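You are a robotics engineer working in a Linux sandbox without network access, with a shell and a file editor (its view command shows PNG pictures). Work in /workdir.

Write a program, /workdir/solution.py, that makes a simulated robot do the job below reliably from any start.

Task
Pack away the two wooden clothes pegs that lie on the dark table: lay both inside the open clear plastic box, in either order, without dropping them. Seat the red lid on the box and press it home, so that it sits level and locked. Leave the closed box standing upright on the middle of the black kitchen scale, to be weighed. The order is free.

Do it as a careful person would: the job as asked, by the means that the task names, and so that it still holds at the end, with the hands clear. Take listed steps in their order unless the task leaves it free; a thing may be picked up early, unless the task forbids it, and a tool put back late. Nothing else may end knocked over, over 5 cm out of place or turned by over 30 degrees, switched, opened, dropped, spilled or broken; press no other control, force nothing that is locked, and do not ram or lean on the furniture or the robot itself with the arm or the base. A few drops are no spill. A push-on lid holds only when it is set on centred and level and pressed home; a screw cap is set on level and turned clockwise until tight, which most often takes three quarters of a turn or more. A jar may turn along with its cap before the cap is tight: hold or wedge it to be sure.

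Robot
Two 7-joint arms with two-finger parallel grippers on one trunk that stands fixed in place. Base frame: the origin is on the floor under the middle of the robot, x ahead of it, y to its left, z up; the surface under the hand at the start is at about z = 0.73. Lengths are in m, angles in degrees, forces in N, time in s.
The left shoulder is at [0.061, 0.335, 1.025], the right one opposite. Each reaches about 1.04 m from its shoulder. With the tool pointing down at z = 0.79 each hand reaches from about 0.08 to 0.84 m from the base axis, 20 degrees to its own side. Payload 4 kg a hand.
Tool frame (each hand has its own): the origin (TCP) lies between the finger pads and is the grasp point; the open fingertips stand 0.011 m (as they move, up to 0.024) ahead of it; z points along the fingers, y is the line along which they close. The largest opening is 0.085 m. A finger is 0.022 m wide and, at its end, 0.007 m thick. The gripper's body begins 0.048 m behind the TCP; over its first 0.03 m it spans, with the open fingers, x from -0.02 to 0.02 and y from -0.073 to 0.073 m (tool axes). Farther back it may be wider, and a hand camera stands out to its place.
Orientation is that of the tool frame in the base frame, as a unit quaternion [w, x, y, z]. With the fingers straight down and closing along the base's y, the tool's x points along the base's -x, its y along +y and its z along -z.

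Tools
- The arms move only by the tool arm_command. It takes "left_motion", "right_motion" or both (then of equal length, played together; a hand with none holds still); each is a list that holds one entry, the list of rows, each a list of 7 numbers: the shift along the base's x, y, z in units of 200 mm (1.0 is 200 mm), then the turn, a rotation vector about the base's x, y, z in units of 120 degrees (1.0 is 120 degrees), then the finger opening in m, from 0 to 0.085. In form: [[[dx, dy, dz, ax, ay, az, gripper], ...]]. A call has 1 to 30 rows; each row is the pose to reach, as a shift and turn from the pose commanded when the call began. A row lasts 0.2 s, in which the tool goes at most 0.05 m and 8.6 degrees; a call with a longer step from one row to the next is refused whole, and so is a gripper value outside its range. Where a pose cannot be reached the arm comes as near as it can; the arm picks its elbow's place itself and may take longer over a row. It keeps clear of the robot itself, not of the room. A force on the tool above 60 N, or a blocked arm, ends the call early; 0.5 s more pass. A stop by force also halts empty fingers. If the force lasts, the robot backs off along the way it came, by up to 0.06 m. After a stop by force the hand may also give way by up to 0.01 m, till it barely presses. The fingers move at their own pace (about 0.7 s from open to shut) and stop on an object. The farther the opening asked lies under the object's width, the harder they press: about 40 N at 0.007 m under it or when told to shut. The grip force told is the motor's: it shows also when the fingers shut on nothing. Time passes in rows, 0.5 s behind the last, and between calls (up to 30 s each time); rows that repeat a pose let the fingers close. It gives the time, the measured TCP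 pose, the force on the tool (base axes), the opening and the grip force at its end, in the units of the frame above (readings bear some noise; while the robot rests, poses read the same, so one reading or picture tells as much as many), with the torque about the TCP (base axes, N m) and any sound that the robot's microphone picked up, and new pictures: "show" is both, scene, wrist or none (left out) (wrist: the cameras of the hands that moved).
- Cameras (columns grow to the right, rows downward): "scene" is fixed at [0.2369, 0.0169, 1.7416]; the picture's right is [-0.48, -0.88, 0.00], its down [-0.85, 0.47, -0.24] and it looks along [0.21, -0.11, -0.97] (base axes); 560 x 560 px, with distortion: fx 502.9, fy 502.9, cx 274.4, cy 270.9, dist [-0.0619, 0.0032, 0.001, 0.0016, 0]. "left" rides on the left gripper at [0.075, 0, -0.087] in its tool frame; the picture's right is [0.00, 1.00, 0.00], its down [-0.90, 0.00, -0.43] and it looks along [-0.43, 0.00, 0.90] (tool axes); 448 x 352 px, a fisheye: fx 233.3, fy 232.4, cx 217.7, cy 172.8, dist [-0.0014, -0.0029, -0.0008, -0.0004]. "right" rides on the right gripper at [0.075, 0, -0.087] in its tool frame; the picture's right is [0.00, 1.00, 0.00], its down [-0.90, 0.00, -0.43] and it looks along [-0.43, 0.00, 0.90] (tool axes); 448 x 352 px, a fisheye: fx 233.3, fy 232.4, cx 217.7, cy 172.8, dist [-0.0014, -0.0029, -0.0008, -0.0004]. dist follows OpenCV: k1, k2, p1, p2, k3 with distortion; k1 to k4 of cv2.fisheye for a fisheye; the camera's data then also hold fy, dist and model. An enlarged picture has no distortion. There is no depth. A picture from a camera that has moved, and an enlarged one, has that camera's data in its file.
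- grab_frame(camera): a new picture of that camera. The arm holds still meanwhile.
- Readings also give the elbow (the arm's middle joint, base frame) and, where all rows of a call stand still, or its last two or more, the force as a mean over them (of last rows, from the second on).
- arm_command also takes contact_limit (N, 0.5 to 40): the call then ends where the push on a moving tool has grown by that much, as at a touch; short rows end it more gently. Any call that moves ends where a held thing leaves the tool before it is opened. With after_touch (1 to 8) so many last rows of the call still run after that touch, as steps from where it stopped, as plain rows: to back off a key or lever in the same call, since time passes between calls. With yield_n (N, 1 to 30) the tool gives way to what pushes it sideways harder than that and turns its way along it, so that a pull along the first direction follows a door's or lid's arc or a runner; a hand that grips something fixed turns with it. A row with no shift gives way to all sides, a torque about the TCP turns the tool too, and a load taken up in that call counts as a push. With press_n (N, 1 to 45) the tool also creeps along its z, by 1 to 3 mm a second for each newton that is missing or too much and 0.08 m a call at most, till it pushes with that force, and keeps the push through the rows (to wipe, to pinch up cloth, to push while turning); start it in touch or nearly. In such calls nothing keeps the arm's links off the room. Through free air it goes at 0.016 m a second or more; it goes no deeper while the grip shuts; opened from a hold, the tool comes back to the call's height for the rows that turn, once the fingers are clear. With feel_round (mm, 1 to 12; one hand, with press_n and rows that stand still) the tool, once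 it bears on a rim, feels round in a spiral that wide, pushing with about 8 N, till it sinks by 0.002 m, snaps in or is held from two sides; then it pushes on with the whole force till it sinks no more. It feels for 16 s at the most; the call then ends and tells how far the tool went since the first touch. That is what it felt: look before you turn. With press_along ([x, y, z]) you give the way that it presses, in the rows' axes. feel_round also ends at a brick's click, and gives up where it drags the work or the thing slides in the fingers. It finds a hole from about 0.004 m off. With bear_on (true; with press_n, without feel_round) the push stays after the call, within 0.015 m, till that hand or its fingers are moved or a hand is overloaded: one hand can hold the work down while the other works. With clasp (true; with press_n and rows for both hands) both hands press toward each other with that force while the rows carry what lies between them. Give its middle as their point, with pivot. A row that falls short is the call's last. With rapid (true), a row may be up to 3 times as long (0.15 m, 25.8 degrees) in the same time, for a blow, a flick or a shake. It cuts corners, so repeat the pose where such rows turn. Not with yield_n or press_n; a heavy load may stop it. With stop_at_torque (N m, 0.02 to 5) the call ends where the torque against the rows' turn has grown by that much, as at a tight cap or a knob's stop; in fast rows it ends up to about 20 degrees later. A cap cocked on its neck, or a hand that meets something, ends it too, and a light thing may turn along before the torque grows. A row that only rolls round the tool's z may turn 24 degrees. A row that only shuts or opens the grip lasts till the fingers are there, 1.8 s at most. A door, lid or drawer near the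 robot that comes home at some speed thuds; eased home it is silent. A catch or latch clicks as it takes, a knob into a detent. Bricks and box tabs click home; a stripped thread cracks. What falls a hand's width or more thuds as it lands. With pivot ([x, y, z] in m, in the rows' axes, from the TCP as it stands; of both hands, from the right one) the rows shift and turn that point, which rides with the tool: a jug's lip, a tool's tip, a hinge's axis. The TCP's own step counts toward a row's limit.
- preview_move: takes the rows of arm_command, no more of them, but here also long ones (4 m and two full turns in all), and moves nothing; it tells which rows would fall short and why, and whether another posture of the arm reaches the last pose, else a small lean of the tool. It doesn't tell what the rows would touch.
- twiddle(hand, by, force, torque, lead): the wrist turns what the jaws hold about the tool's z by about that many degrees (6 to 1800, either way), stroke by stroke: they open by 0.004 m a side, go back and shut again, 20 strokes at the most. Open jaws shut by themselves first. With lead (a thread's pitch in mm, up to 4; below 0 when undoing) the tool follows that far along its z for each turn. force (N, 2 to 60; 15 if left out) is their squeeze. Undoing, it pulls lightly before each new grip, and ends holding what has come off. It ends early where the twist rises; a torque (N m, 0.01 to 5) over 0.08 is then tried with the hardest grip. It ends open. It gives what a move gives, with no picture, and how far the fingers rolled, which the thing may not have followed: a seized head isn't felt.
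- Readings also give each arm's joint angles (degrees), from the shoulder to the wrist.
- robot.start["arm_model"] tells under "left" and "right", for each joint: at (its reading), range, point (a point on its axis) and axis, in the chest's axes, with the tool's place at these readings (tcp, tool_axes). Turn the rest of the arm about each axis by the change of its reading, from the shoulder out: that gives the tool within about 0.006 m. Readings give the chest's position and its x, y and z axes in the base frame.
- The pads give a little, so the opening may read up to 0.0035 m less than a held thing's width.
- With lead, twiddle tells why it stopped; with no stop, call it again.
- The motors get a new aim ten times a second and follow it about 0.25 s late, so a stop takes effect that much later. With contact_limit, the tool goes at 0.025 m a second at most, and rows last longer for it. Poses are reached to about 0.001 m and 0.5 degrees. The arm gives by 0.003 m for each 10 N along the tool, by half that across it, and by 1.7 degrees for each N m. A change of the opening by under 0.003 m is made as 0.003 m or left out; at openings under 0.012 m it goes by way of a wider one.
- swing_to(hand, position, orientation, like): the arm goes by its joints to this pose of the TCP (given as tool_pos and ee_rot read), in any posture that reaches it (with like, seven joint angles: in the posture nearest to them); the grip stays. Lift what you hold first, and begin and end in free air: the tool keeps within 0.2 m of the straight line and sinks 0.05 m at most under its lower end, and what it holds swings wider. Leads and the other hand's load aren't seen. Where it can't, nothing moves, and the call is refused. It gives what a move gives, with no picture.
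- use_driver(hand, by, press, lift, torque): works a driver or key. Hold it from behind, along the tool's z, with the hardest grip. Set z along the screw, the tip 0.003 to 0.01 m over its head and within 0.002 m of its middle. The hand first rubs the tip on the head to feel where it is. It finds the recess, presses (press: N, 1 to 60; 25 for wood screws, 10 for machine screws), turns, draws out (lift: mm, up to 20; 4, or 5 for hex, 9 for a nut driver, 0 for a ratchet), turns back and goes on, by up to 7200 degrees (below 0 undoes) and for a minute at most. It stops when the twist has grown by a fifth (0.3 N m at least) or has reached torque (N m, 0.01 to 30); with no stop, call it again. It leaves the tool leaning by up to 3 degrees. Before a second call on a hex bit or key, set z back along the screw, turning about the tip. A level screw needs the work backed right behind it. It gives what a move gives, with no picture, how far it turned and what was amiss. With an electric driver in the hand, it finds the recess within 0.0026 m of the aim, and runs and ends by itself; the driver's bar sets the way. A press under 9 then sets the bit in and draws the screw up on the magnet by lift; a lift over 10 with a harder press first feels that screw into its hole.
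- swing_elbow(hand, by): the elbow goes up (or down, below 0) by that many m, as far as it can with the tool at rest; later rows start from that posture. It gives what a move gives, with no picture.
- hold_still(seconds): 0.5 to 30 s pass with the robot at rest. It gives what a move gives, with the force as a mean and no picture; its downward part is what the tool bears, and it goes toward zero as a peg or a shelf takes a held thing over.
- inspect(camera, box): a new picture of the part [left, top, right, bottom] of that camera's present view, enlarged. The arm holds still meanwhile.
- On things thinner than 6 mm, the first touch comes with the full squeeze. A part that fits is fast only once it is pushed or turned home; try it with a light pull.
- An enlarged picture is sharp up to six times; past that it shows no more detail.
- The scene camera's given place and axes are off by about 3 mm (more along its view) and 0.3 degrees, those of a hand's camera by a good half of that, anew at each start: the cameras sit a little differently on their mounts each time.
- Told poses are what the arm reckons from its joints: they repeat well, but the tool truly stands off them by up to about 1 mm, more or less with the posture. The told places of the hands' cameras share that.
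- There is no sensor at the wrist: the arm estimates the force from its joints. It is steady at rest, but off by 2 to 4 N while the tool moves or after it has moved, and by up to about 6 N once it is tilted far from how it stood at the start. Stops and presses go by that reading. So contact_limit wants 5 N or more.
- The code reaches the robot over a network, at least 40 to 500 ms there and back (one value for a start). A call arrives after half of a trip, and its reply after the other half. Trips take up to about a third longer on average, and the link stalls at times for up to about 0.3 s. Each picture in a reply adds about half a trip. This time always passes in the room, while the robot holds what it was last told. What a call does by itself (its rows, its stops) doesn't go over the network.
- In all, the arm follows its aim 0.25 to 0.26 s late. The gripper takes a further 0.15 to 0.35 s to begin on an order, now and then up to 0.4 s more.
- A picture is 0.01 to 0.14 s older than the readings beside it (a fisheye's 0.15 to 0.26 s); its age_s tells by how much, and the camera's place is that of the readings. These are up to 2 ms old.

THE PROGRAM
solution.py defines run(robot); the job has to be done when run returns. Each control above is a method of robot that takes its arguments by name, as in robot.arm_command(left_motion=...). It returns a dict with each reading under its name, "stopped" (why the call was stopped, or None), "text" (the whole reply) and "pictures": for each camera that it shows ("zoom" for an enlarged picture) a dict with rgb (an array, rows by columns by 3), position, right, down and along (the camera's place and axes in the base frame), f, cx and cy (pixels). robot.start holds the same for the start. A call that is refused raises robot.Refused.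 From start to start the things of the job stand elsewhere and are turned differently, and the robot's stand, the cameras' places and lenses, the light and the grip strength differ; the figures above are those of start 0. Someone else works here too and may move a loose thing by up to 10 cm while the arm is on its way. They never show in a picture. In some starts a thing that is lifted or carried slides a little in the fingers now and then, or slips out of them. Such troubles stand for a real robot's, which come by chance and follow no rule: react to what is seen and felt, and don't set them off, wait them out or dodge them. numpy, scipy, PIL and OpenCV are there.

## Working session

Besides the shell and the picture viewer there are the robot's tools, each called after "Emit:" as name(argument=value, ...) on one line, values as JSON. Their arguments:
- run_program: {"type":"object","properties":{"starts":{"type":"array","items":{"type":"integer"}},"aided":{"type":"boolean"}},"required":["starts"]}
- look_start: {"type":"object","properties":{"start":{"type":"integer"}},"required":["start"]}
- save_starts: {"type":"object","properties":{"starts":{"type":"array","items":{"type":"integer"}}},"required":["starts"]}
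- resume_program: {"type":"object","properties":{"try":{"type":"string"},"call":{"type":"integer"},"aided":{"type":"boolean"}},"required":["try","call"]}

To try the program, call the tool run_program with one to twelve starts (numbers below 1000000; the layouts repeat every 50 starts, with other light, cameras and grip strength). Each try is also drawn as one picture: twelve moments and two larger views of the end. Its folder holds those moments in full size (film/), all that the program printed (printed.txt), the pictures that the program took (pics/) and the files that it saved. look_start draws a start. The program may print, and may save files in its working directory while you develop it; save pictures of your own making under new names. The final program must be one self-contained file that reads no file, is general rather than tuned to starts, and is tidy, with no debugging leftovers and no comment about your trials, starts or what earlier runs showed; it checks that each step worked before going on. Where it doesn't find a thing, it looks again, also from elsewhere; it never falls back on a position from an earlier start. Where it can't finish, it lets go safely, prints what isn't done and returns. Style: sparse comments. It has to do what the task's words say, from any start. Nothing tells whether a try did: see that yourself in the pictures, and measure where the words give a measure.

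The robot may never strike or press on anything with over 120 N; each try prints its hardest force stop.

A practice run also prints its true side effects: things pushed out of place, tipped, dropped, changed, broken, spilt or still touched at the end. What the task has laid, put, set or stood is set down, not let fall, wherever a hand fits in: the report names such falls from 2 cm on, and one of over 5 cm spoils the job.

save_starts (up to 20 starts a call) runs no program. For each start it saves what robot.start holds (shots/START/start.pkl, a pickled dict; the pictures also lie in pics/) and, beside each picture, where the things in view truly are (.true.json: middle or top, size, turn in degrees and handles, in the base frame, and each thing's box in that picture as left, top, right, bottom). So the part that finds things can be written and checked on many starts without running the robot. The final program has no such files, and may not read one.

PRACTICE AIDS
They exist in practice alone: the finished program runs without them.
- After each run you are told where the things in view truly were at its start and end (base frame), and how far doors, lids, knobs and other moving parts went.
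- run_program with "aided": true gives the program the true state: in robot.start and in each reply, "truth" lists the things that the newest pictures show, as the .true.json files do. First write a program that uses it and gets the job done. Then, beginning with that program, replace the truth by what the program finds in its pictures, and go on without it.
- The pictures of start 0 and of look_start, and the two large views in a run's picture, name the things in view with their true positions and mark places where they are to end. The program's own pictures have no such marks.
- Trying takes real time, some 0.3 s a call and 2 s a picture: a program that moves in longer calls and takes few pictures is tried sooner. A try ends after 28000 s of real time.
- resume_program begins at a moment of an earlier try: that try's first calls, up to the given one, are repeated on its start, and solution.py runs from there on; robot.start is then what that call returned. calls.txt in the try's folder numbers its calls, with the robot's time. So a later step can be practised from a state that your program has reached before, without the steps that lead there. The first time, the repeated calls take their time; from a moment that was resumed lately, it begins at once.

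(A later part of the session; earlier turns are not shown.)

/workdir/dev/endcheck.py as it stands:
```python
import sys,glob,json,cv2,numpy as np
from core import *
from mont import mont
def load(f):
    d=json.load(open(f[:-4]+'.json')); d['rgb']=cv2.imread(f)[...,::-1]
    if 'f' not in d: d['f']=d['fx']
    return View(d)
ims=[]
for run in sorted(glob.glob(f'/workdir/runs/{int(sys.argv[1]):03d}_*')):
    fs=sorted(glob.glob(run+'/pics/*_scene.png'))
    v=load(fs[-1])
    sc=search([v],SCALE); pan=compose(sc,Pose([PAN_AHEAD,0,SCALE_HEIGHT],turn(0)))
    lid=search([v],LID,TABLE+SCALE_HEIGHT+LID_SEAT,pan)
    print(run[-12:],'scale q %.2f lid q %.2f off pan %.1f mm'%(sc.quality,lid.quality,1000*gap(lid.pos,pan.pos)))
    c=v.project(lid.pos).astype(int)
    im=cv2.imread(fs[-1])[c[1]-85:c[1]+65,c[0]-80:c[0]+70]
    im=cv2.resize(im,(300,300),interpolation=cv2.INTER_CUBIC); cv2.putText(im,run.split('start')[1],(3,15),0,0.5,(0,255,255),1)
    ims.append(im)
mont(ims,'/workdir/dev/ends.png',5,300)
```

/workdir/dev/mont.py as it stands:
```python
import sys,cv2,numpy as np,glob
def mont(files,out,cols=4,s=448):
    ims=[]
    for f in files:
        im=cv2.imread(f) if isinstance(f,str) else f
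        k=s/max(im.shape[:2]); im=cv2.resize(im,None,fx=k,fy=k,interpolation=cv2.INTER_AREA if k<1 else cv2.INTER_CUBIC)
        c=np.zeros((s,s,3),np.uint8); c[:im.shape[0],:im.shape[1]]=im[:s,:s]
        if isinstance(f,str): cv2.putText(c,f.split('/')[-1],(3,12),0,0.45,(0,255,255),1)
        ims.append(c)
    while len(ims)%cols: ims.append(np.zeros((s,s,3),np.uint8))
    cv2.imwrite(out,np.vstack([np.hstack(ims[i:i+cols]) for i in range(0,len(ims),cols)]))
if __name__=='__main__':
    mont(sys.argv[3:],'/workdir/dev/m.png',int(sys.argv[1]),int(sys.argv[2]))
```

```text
truly, at the end (base frame, m): clothes peg middle [0.485, 0.082, 0.757], turned 49.0 degrees; kit box middle [0.505, 0.079, 0.778], turned -2.0 degrees; clothes peg middle [0.524, 0.078, 0.757], turned 46.0 degrees; kitchen scale pan top [0.505, 0.08, 0.748], turned -90.0 degrees; white spray button middle [0.563, -0.405, 0.839], slid to -0.0 (shut 0.0, open 0.005); white spray head middle [0.563, -0.405, 0.807], turned 70.0 degrees; blue spray button middle [0.607, 0.4, 0.837], slid to -0.0 (shut 0.0, open 0.005); pink spray button middle [0.632, -0.431, 0.837], slid to -0.0 (shut 0.0, open 0.005); white-topped spray bottle middle [0.563, -0.405, 0.777], turned 70.0 degrees; blue spray head middle [0.607, 0.4, 0.805], turned 0.0 degrees; pink spray head middle [0.632, -0.431, 0.805], turned -140.0 degrees; sponge middle [0.59, 0.57, 0.746]; blue-topped spray bottle middle [0.607, 0.4, 0.776], turned 0.0 degrees; pink-topped spray bottle middle [0.632, -0.431, 0.776], turned -140.0 degrees; purple spray button middle [0.689, -0.423, 0.837], slid to -0.0 (shut 0.0, open 0.005); purple spray head middle [0.689, -0.423, 0.805], turned -30.0 degrees
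truly, parts that move: kitchen scale tare button slides from 0 (shut) to 2 (open) mm: -0 at the start, -0 to -0 on the way, -0 at the end; white spray button slides from 0 (shut) to 5 (open) mm: -0 at the start, -0 to -0 on the way, -0 at the end; blue spray button slides from 0 (shut) to 5 (open) mm: -0 at the start, -0 to -0 on the way, -0 at the end; pink spray button slides from 0 (shut) to 5 (open) mm: -0 at the start, -0 to -0 on the way, -0 at the end; purple spray button slides from 0 (shut) to 5 (open) mm: -0 at the start, -0 to -0 on the way, -0 at the end; green spray button slides from 0 (shut) to 5 (open) mm: -0 at the start, -0 to -0 on the way, -0 at the end; dip tube of the white head turns from -32 (shut) to 32 (open) degrees: -0.1 at the start, -0.1 to -0.1 on the way, -0.1 at the end; dip tube of the green head turns from -32 (shut) to 32 (open) degrees: -0.1 at the start, -0.1 to -0.1 on the way, -0.1 at the end
Done.

start 44841: the program ran to its end; ended at 379 s after 182 calls; force stops 0; side effects: none; picture: runs/043_start44841/film.png
truly, at the start (base frame, m): clothes peg middle [0.61, -0.086, 0.735], turned 170.0 degrees; kit box middle [0.451, -0.304, 0.76], turned -22.0 degrees; clothes peg middle [0.626, 0.024, 0.735], turned 88.0 degrees; kitchen scale pan top [0.43, 0.03, 0.748], turned -90.0 degrees; white spray button middle [0.612, -0.455, 0.839], slid to -0.0 (shut 0.0, open 0.005); white spray head middle [0.612, -0.455, 0.807], turned 70.0 degrees; kitchen scale middle [0.412, 0.03, 0.739], turned -90.0 degrees; blue spray button middle [0.532, 0.35, 0.837], slid to -0.0 (shut 0.0, open 0.005); blue spray head middle [0.532, 0.35, 0.805], turned 0.0 degrees; pink spray button middle [0.682, -0.482, 0.837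], slid to -0.0 (shut 0.0, open 0.005); white-topped spray bottle middle [0.612, -0.455, 0.777], turned 70.0 degrees; green spray button middle [0.642, 0.37, 0.839], slid to -0.0 (shut 0.0, open 0.005); pink spray head middle [0.682, -0.482, 0.805], turned -140.0 degrees; kitchen scale tare button middle [0.326, -0.025, 0.749], slid to -0.0 (shut 0.0, open 0.002); green spray head middle [0.642, 0.37, 0.807], turned -120.0 degrees; lid middle [0.36, 0.23, 0.738], turned 180.0 degrees
truly, at the end (base frame, m): clothes peg middle [0.415, 0.032, 0.757], turned -131.0 degrees; kit box middle [0.431, 0.03, 0.778], turned 1.0 degrees; clothes peg middle [0.451, 0.031, 0.757], turned 49.0 degrees; kitchen scale pan top [0.43, 0.03, 0.748], turned -90.0 degrees; blue spray button middle [0.532, 0.35, 0.837], slid to -0.0 (shut 0.0, open 0.005); blue spray head middle [0.532, 0.35, 0.805], turned 0.0 degrees; white spray button middle [0.612, -0.455, 0.839], slid to -0.0 (shut 0.0, open 0.005); white spray head middle [0.612, -0.455, 0.807], turned 70.0 degrees; blue-topped spray bottle middle [0.532, 0.35, 0.776], turned 0.0 degrees; white-topped spray bottle middle [0.612, -0.455, 0.777], turned 70.0 degrees; green spray button middle [0.642, 0.37, 0.839], slid to -0.0 (shut 0.0, open 0.005); dip tube of the white head middle [0.612, -0.451, 0.756], turned to -0.1 degrees (shut -32.0, open 32.0); green spray head middle [0.642, 0.37, 0.807], turned -120.0 degrees; pink spray button middle [0.682, -0.482, 0.837], slid to -0.0 (shut 0.0, open 0.005); pink spray head middle [0.682, -0.482, 0.805], turned -140.0 degrees; sponge middle [0.64, 0.52, 0.746]
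truly, parts that move: white spray button slides from 0 (shut) to 5 (open) mm: -0 at the start, -0 to -0 on the way, -0 at the end; blue spray button slides from 0 (shut) to 5 (open) mm: -0 at the start, -0 to -0 on the way, -0 at the end; pink spray button slides from 0 (shut) to 5 (open) mm: -0 at the start, -0 to -0 on the way, -0 at the end; green spray button slides from 0 (shut) to 5 (open) mm: -0 at the start, -0 to -0 on the way, -0 at the end; kitchen scale tare button slides from 0 (shut) to 2 (open) mm: -0 at the start, -0 to -0 on the way, -0 at the end; dip tube of the green head turns from -32 (shut) to 32 (open) degrees: -0.1 at the start, -0.1 to -0.1 on the way, -0.1 at the end; dip tube of the white head turns from -32 (shut) to 32 (open) degrees: -0.1 at the start, -0.1 to -0.1 on the way, -0.1 at the end; dip tube of the blue head turns from -32 (shut) to 32 (open) degrees: -0.1 at the start, -0.1 to -0.1 on the way, -0.1 at the end
Done.

start 58946: the program ran to its end; ended at 352 s after 195 calls; force stops 0; side effects: none; picture: runs/043_start58946/film.png
truly, at the start (base frame, m): clothes peg middle [0.788, -0.168, 0.735], turned -81.0 degrees; kit box middle [0.668, -0.213, 0.76], turned -21.0 degrees; clothes peg middle [0.552, -0.08, 0.735], turned -143.0 degrees; kitchen scale pan top [0.518, 0.11, 0.748], turned -90.0 degrees; white spray button middle [0.612, -0.405, 0.839], slid to -0.0 (shut 0.0, open 0.005); white spray head middle [0.612, -0.405, 0.807], turned 70.0 degrees; kitchen scale tare button middle [0.414, 0.055, 0.749], slid to -0.0 (shut 0.0, open 0.002); kitchen scale middle [0.5, 0.11, 0.739], turned -90.0 degrees; pink spray button middle [0.682, -0.432, 0.837], slid to -0.0 (shut 0.0, open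 0.005); white-topped spray bottle middle [0.612, -0.405, 0.777], turned 70.0 degrees; pink spray head middle [0.682, -0.432, 0.805], turned -140.0 degrees; dip tube of the white head middle [0.612, -0.401, 0.756], turned to -0.1 degrees (shut -32.0, open 32.0); purple spray button middle [0.739, -0.423, 0.837], slid to -0.0 (shut 0.0, open 0.005); lid middle [0.36, 0.28, 0.738], turned 180.0 degrees; purple spray head middle [0.739, -0.423, 0.805], turned -30.0 degrees; pink-topped spray bottle middle [0.682, -0.432, 0.776], turned -140.0 degrees
truly, at the end (base frame, m): clothes peg middle [0.5, 0.113, 0.757], turned -132.0 degrees; kit box middle [0.518, 0.112, 0.778], turned -1.0 degrees; clothes peg middle [0.538, 0.113, 0.757], turned -133.0 degrees; kitchen scale pan top [0.518, 0.11, 0.748], turned -90.0 degrees; white spray button middle [0.612, -0.405, 0.839], slid to -0.0 (shut 0.0, open 0.005); white spray head middle [0.612, -0.405, 0.807], turned 70.0 degrees; blue spray button middle [0.62, 0.43, 0.837], slid to -0.0 (shut 0.0, open 0.005); blue spray head middle [0.62, 0.43, 0.805], turned 0.0 degrees; white-topped spray bottle middle [0.612, -0.405, 0.777], turned 70.0 degrees; dip tube of the white head middle [0.612, -0.401, 0.756], turned to -0.1 degrees (shut -32.0, open 32.0); pink spray button middle [0.682, -0.432, 0.837], slid to -0.0 (shut 0.0, open 0.005); blue-topped spray bottle middle [0.62, 0.43, 0.776], turned 0.0 degrees; pink spray head middle [0.682, -0.432, 0.805], turned -140.0 degrees; pink-topped spray bottle middle [0.682, -0.432, 0.776], turned -140.0 degrees; green spray button middle [0.73, 0.45, 0.839], slid to -0.0 (shut 0.0, open 0.005); purple spray button middle [0.739, -0.423, 0.837], slid to -0.0 (shut 0.0, open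 0.005)
truly, parts that move: white spray button slides from 0 (shut) to 5 (open) mm: -0 at the start, -0 to -0 on the way, -0 at the end; kitchen scale tare button slides from 0 (shut) to 2 (open) mm: -0 at the start, -0 to -0 on the way, -0 at the end; pink spray button slides from 0 (shut) to 5 (open) mm: -0 at the start, -0 to -0 on the way, -0 at the end; dip tube of the white head turns from -32 (shut) to 32 (open) degrees: -0.1 at the start, -0.1 to -0.1 on the way, -0.1 at the end; purple spray button slides from 0 (shut) to 5 (open) mm: -0 at the start, -0 to -0 on the way, -0 at the end; blue spray button slides from 0 (shut) to 5 (open) mm: -0 at the start, -0 to -0 on the way, -0 at the end; green spray button slides from 0 (shut) to 5 (open) mm: -0 at the start, -0 to -0 on the way, -0 at the end; dip tube of the green head turns from -32 (shut) to 32 (open) degrees: -0.1 at the start, -0.1 to -0.1 on the way, -0.1 at the end
Done.

start 61148: the program ran to its end; ended at 420 s after 218 calls; force stops 0; side effects: none; picture: runs/043_start61148/film.png
truly, at the start (base frame, m): clothes peg middle [0.782, -0.036, 0.735], turned -110.0 degrees; kit box middle [0.531, -0.212, 0.76], turned 53.0 degrees; clothes peg middle [0.582, -0.355, 0.735], turned 100.0 degrees; kitchen scale pan top [0.518, -0.005, 0.748], turned -90.0 degrees; white spray button middle [0.612, -0.455, 0.839], slid to -0.0 (shut 0.0, open 0.005); kitchen scale tare button middle [0.414, -0.06, 0.749], slid to -0.0 (shut 0.0, open 0.002); white spray head middle [0.612, -0.455, 0.807], turned 70.0 degrees; kitchen scale middle [0.5, -0.005, 0.739], turned -90.0 degrees; white-topped spray bottle middle [0.612, -0.455, 0.777], turned 70.0 degrees; lid middle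 [0.36, 0.23, 0.738], turned 180.0 degrees; dip tube of the white head middle [0.612, -0.451, 0.756], turned to -0.1 degrees (shut -32.0, open 32.0); pink spray button middle [0.682, -0.482, 0.837], slid to -0.0 (shut 0.0, open 0.005); pink spray head middle [0.682, -0.482, 0.805], turned -140.0 degrees; purple spray button middle [0.739, -0.473, 0.837], slid to -0.0 (shut 0.0, open 0.005); pink-topped spray bottle middle [0.682, -0.482, 0.776], turned -140.0 degrees; purple spray head middle [0.739, -0.473, 0.805], turned -30.0 degrees
truly, at the end (base frame, m): clothes peg middle [0.5, -0.004, 0.757], turned -133.0 degrees; kit box middle [0.518, -0.006, 0.778], turned -3.0 degrees; clothes peg middle [0.539, -0.005, 0.757], turned -135.0 degrees; kitchen scale pan top [0.518, -0.005, 0.748], turned -90.0 degrees; white spray button middle [0.612, -0.455, 0.839], slid to -0.0 (shut 0.0, open 0.005); white spray head middle [0.612, -0.455, 0.807], turned 70.0 degrees; white-topped spray bottle middle [0.612, -0.455, 0.777], turned 70.0 degrees; dip tube of the white head middle [0.612, -0.451, 0.756], turned to -0.1 degrees (shut -32.0, open 32.0); blue spray button middle [0.62, 0.315, 0.837], slid to -0.0 (shut 0.0, open 0.005); pink spray button middle [0.682, -0.482, 0.837], slid to -0.0 (shut 0.0, open 0.005); blue spray head middle [0.62, 0.315, 0.805], turned 0.0 degrees; pink spray head middle [0.682, -0.482, 0.805], turned -140.0 degrees; blue-topped spray bottle middle [0.62, 0.315, 0.776], turned 0.0 degrees; pink-topped spray bottle middle [0.682, -0.482, 0.776], turned -140.0 degrees; purple spray button middle [0.739, -0.473, 0.837], slid to -0.0 (shut 0.0, open 0.005); dip tube of the pink head middle [0.685, -0.48, 0.756], turned to -0.1 degrees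 (shut -32.0, open 32.0)
truly, parts that move: white spray button slides from 0 (shut) to 5 (open) mm: -0 at the start, -0 to -0 on the way, -0 at the end; kitchen scale tare button slides from 0 (shut) to 2 (open) mm: -0 at the start, -0 to -0 on the way, -0 at the end; dip tube of the white head turns from -32 (shut) to 32 (open) degrees: -0.1 at the start, -0.1 to -0.1 on the way, -0.1 at the end; pink spray button slides from 0 (shut) to 5 (open) mm: -0 at the start, -0 to -0 on the way, -0 at the end; purple spray button slides from 0 (shut) to 5 (open) mm: -0 at the start, -0 to -0 on the way, -0 at the end; blue spray button slides from 0 (shut) to 5 (open) mm: -0 at the start, -0 to -0 on the way, -0 at the end; green spray button slides from 0 (shut) to 5 (open) mm: -0 at the start, -0 to -0 on the way, -0 at the end; dip tube of the green head turns from -32 (shut) to 32 (open) degrees: -0.1 at the start, -0.1 to -0.1 on the way, -0.1 at the end
Setback: a thing is not where it was
Done.

start 305105: the program ran to its end; ended at 439 s after 242 calls; force stops 0; side effects: none; picture: runs/043_start305105/film.png
truly, at the start (base frame, m): clothes peg middle [0.768, 0.018, 0.735], turned 166.0 degrees; kit box middle [0.561, -0.257, 0.76], turned -84.0 degrees; clothes peg middle [0.82, -0.215, 0.735], turned -91.0 degrees; kitchen scale pan top [0.424, 0.08, 0.748], turned -90.0 degrees; white spray button middle [0.562, -0.405, 0.839], slid to -0.0 (shut 0.0, open 0.005); white spray head middle [0.562, -0.405, 0.807], turned 70.0 degrees; pink spray button middle [0.632, -0.432, 0.837], slid to -0.0 (shut 0.0, open 0.005); pink spray head middle [0.632, -0.432, 0.805], turned -140.0 degrees; purple spray button middle [0.689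, -0.423, 0.837], slid to -0.0 (shut 0.0, open 0.005); white-topped spray bottle middle [0.562, -0.405, 0.777], turned 70.0 degrees; purple spray head middle [0.689, -0.423, 0.805], turned -30.0 degrees; pink-topped spray bottle middle [0.632, -0.432, 0.776], turned -140.0 degrees; purple-topped spray bottle middle [0.689, -0.423, 0.776], turned -30.0 degrees; flip lid of the solution bottle middle [0.794, -0.439, 0.893], turned to -0.0 degrees (shut 0.0, open 150.0); teal cap middle [0.794, -0.439, 0.883], turned 160.0 degrees; kitchen scale middle [0.406, 0.08, 0.739], turned -90.0 degrees
truly, at the end (base frame, m): clothes peg middle [0.407, 0.084, 0.757], turned -134.0 degrees; kit box middle [0.425, 0.081, 0.778], turned 0.0 degrees; clothes peg middle [0.443, 0.081, 0.757], turned -132.0 degrees; kitchen scale pan top [0.424, 0.08, 0.748], turned -90.0 degrees; blue spray button middle [0.526, 0.4, 0.837], slid to -0.0 (shut 0.0, open 0.005); white spray button middle [0.562, -0.405, 0.839], slid to -0.0 (shut 0.0, open 0.005); blue spray head middle [0.526, 0.4, 0.805], turned 0.0 degrees; white spray head middle [0.562, -0.405, 0.807], turned 70.0 degrees; blue-topped spray bottle middle [0.526, 0.4, 0.776], turned 0.0 degrees; pink spray button middle [0.632, -0.432, 0.837], slid to -0.0 (shut 0.0, open 0.005); white-topped spray bottle middle [0.562, -0.405, 0.777], turned 70.0 degrees; pink spray head middle [0.632, -0.432, 0.805], turned -140.0 degrees; green spray button middle [0.636, 0.42, 0.839], slid to -0.0 (shut 0.0, open 0.005); green spray head middle [0.636, 0.42, 0.807], turned -120.0 degrees; sponge middle [0.59, 0.57, 0.746]; pink-topped spray bottle middle [0.632, -0.432, 0.776], turned -140.0 degrees
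truly, parts that move: white spray button slides from 0 (shut) to 5 (open) mm: -0 at the start, -0 to -0 on the way, -0 at the end; pink spray button slides from 0 (shut) to 5 (open) mm: -0 at the start, -0 to -0 on the way, -0 at the end; purple spray button slides from 0 (shut) to 5 (open) mm: -0 at the start, -0 to -0 on the way, -0 at the end; flip lid of the solution bottle turns from 0 (shut) to 150 (open) degrees: -0 at the start, -0 to -0 on the way, -0 at the end; blue spray button slides from 0 (shut) to 5 (open) mm: -0 at the start, -0 to -0 on the way, -0 at the end; green spray button slides from 0 (shut) to 5 (open) mm: -0 at the start, -0 to -0 on the way, -0 at the end; kitchen scale tare button slides from 0 (shut) to 2 (open) mm: -0 at the start, -0 to -0 on the way, -0 at the end; dip tube of the white head turns from -32 (shut) to 32 (open) degrees: -0.1 at the start, -0.1 to -0.1 on the way, -0.1 at the end
Setback: a thing is not where it was
Done.

start 777716: the program ran to its end; ended at 388 s after 212 calls; force stops 0; side effects: none; picture: runs/043_start777716/film.png
truly, at the start (base frame, m): clothes peg middle [0.912, -0.155, 0.735], turned -48.0 degrees; kit box middle [0.573, -0.223, 0.76], turned 86.0 degrees; clothes peg middle [0.585, -0.408, 0.735], turned -68.0 degrees; kitchen scale pan top [0.505, -0.02, 0.748], turned -90.0 degrees; white spray button middle [0.562, -0.505, 0.839], slid to -0.0 (shut 0.0, open 0.005); white spray head middle [0.562, -0.505, 0.807], turned 70.0 degrees; pink spray button middle [0.632, -0.532, 0.837], slid to -0.0 (shut 0.0, open 0.005); pink spray head middle [0.632, -0.532, 0.805], turned -140.0 degrees; purple spray button middle [0.689, -0.523, 0.837], slid to -0.0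 (shut 0.0, open 0.005); white-topped spray bottle middle [0.562, -0.505, 0.777], turned 70.0 degrees; purple spray head middle [0.689, -0.523, 0.805], turned -30.0 degrees; dip tube of the white head middle [0.562, -0.501, 0.756], turned to -0.1 degrees (shut -32.0, open 32.0); pink-topped spray bottle middle [0.632, -0.532, 0.776], turned -140.0 degrees; flip lid of the solution bottle middle [0.794, -0.539, 0.893], turned to -0.0 degrees (shut 0.0, open 150.0); purple-topped spray bottle middle [0.689, -0.523, 0.776], turned -30.0 degrees; teal cap middle [0.794, -0.539, 0.883], turned 160.0 degrees
truly, at the end (base frame, m): clothes peg middle [0.524, -0.019, 0.757], turned 47.0 degrees; kit box middle [0.505, -0.019, 0.778], turned -1.0 degrees; clothes peg middle [0.49, -0.018, 0.757], turned -133.0 degrees; kitchen scale pan top [0.505, -0.02, 0.748], turned -90.0 degrees; white spray button middle [0.562, -0.505, 0.839], slid to -0.0 (shut 0.0, open 0.005); white spray head middle [0.562, -0.505, 0.807], turned 70.0 degrees; white-topped spray bottle middle [0.562, -0.505, 0.777], turned 70.0 degrees; pink spray button middle [0.632, -0.532, 0.837], slid to -0.0 (shut 0.0, open 0.005); dip tube of the white head middle [0.562, -0.501, 0.756], turned to -0.1 degrees (shut -32.0, open 32.0); pink spray head middle [0.632, -0.532, 0.805], turned -140.0 degrees; sponge middle [0.59, 0.47, 0.746]; blue spray button middle [0.607, 0.3, 0.837], slid to -0.0 (shut 0.0, open 0.005); blue spray head middle [0.607, 0.3, 0.805], turned 0.0 degrees; purple spray button middle [0.689, -0.523, 0.837], slid to -0.0 (shut 0.0, open 0.005); pink-topped spray bottle middle [0.632, -0.532, 0.776], turned -140.0 degrees; purple spray head middle [0.689, -0.523, 0.805], turned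 -30.0 degrees
truly, parts that move: white spray button slides from 0 (shut) to 5 (open) mm: -0 at the start, -0 to -0 on the way, -0 at the end; pink spray button slides from 0 (shut) to 5 (open) mm: -0 at the start, -0 to -0 on the way, -0 at the end; purple spray button slides from 0 (shut) to 5 (open) mm: -0 at the start, -0 to -0 on the way, -0 at the end; dip tube of the white head turns from -32 (shut) to 32 (open) degrees: -0.1 at the start, -0.1 to -0.1 on the way, -0.1 at the end; flip lid of the solution bottle turns from 0 (shut) to 150 (open) degrees: -0 at the start, -0 to -0 on the way, -0 at the end; blue spray button slides from 0 (shut) to 5 (open) mm: -0 at the start, -0 to -0 on the way, -0 at the end; kitchen scale tare button slides from 0 (shut) to 2 (open) mm: -0 at the start, -0 to -0 on the way, -0 at the end; green spray button slides from 0 (shut) to 5 (open) mm: -0 at the start, -0 to -0 on the way, -0 at the end
Setback: a thing is not where it was
Done.
```

```bash
cd /workdir/dev; python3 endcheck.py 42; cp ends.png ends42.png; python3 endcheck.py 43; python3 - <<'EOF'
from rp import *
import os
a=cv2.imread('ends.png'); b=cv2.imread('ends42.png'); a[600:900,600:1200]=b[:,:600]; cv2.imwrite('ends.png',cv2.resize(a,None,fx=.8,fy=.8,interpolation=cv2.INTER_AREA))
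top,bot=[],[]
for s in (2711,5814,26632,61148,305105,777716):
    fs=sorted(glob.glob(f'/workdir/runs/043_start{s}/pics/*.png'))
    idx=[i for i,f in enumerate(fs) if 'scene' in f][2:]
    n=[(j-i-1) for i,j in zip(idx,idx[1:])]
    k=int(np.argmin(n[:-1])); print(s,n,k)
    A_,B_=(cv2.imread(fs[idx[k+d]]) for d in (0,1))
    cv2.putText(A_,str(s),(5,30),0,1,(0,255,255),2)
    top.append(A_); bot.append(B_)
mont(top+bot,'m.png',6,300)
EOF
```

```text
2_start23444 scale q 0.65 lid q 0.93 off pan 1.7 mm
_start650128 scale q 0.79 lid q 0.88 off pan 2.0 mm
43_start1302 scale q 0.77 lid q 1.00 off pan 0.3 mm
3_start14527 scale q 0.75 lid q 1.00 off pan 1.3 mm
3_start26632 scale q 0.40 lid q 1.00 off pan 2.0 mm
43_start2711 scale q 0.74 lid q 1.00 off pan 1.3 mm
_start305105 scale q 0.62 lid q 0.97 off pan 3.5 mm
3_start39738 scale q 0.78 lid q 1.00 off pan 0.6 mm
3_start44841 scale q 0.63 lid q 1.00 off pan 1.1 mm
43_start5814 scale q 0.64 lid q 1.00 off pan 2.7 mm
3_start58946 scale q 0.78 lid q 0.97 off pan 2.0 mm
3_start61148 scale q 0.79 lid q 1.00 off pan 0.6 mm
_start777716 scale q 0.71 lid q 1.00 off pan 0.4 mm
43_start7920 scale q 0.66 lid q 0.99 off pan 2.1 mm
2711 [7, 6, 5, 8, 8, 9, 2] 2
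5814 [7, 6, 8, 5, 1, 8, 9, 2] 4
26632 [5, 7, 6, 8, 8, 9, 3] 0
61148 [7, 6, 8, 5, 1, 8, 9, 2] 4
305105 [7, 6, 5, 8, 6, 8, 9, 2] 2
777716 [7, 6, 5, 8, 8, 9, 2] 2
```

View /workdir/dev/ends.png

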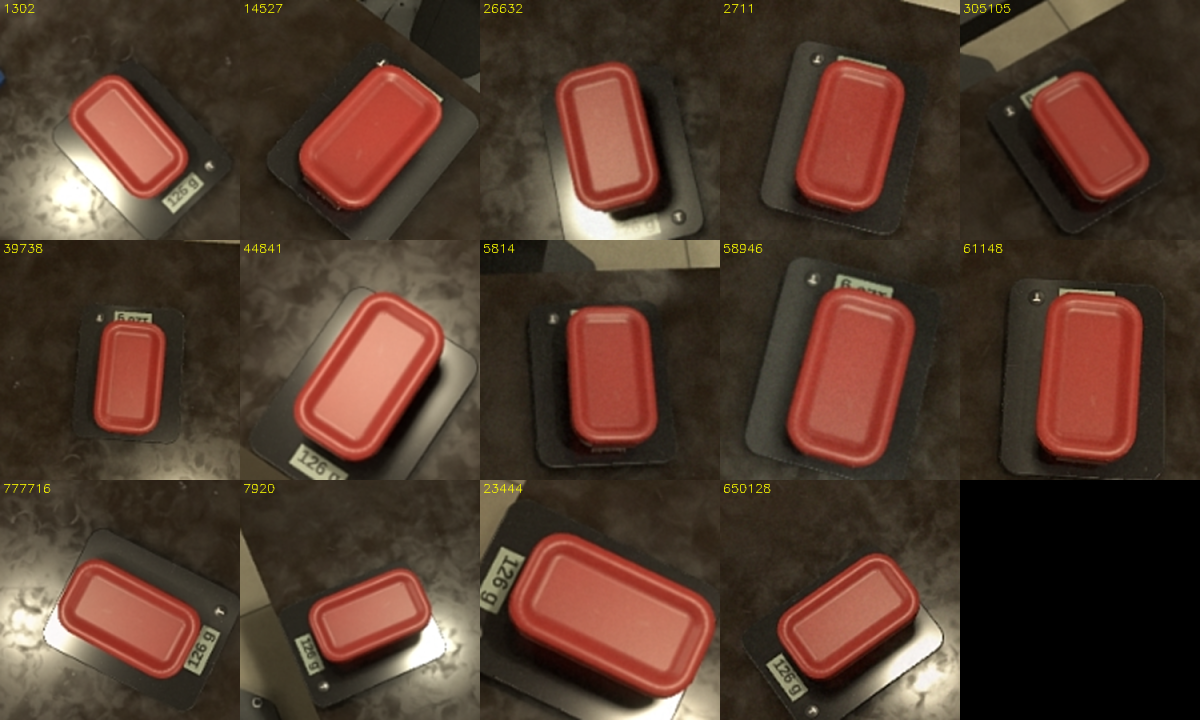

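View /workdir/dev/m.png

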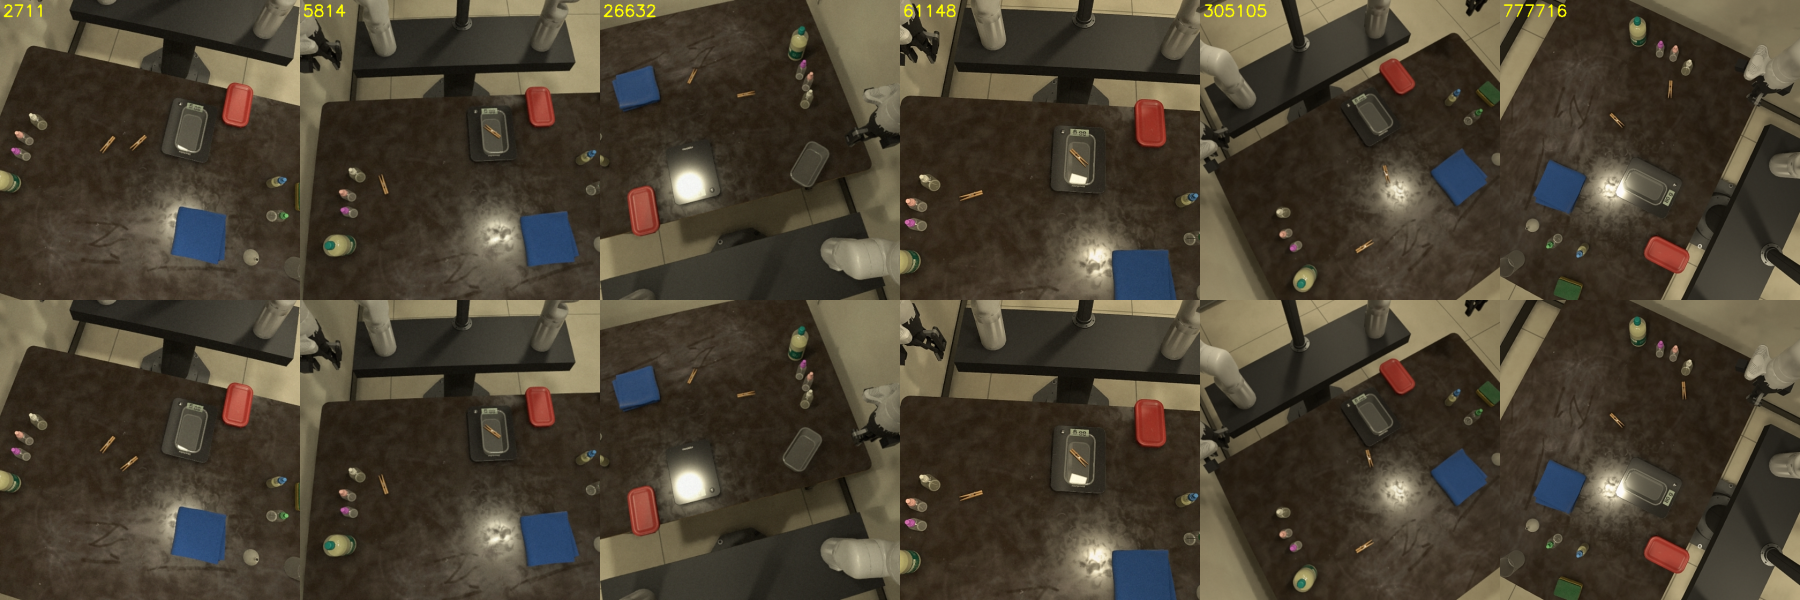

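```bash
cd /workdir/dev; python3 - <<'EOF'
from rp import *
ims=[]
for s in (5814,61148):
    fs=sorted(glob.glob(f'/workdir/runs/043_start{s}/pics/*.png'))
    idx=[i for i,f in enumerate(fs) if 'scene' in f][2:]
    ims+=[fs[idx[3]],fs[idx[4]-2],fs[idx[4]-1],fs[idx[4]]]
mont(ims,'m.png',4,360)
EOF
cd ..; cmp solution.py runs/043_start1302/solution.py && echo same; grep -n -i -E "dev only|pickle|log\(|debug|truth|open\(|trial|start [0-9]" solution.py; grep -n -E "^(import|from) " solution.py; python3 -m pyflakes solution.py
```

```text
same
2:from collections import namedtuple
3:from contextlib import suppress
4:from itertools import product
6:import cv2
7:import numpy as np
8:from scipy.ndimage import distance_transform_edt
9:from scipy.spatial.transform import Rotation
python3.13: No module named pyflakes
```

View /workdir/dev/m.png

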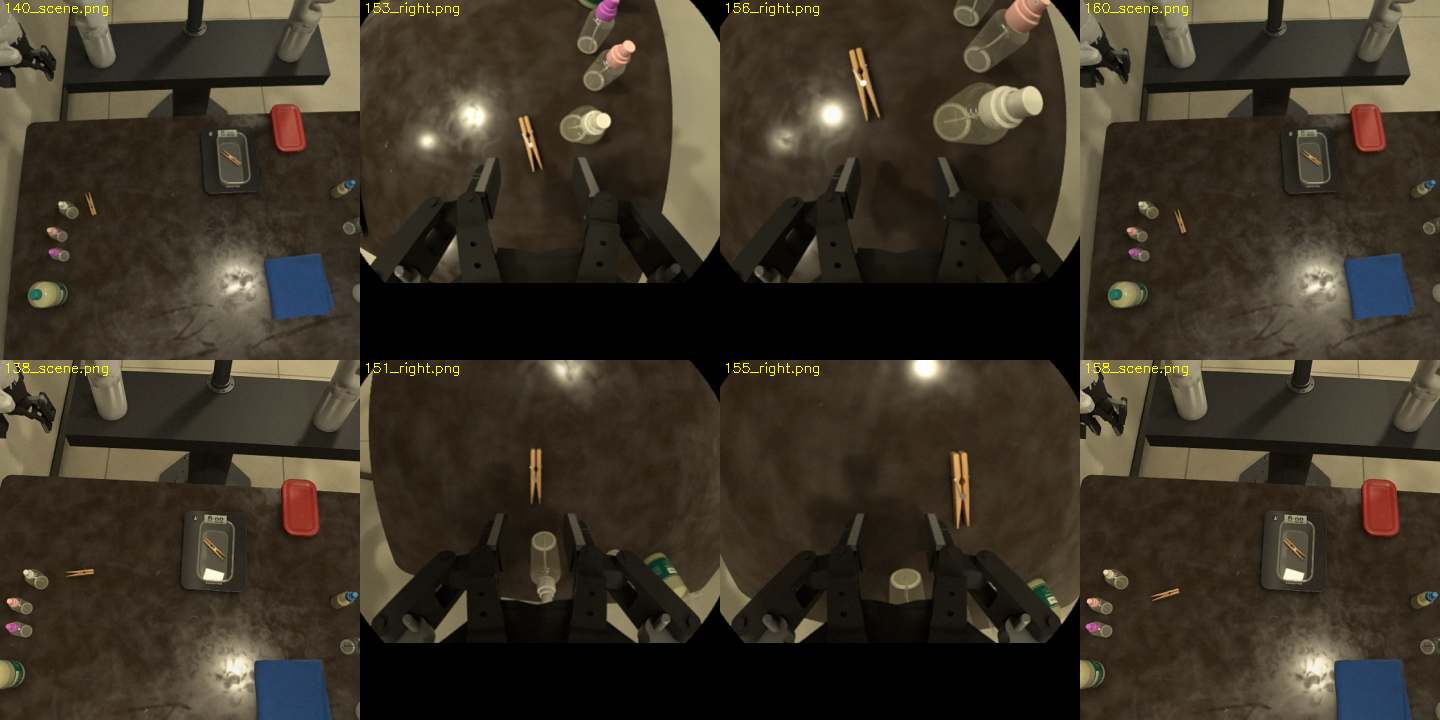

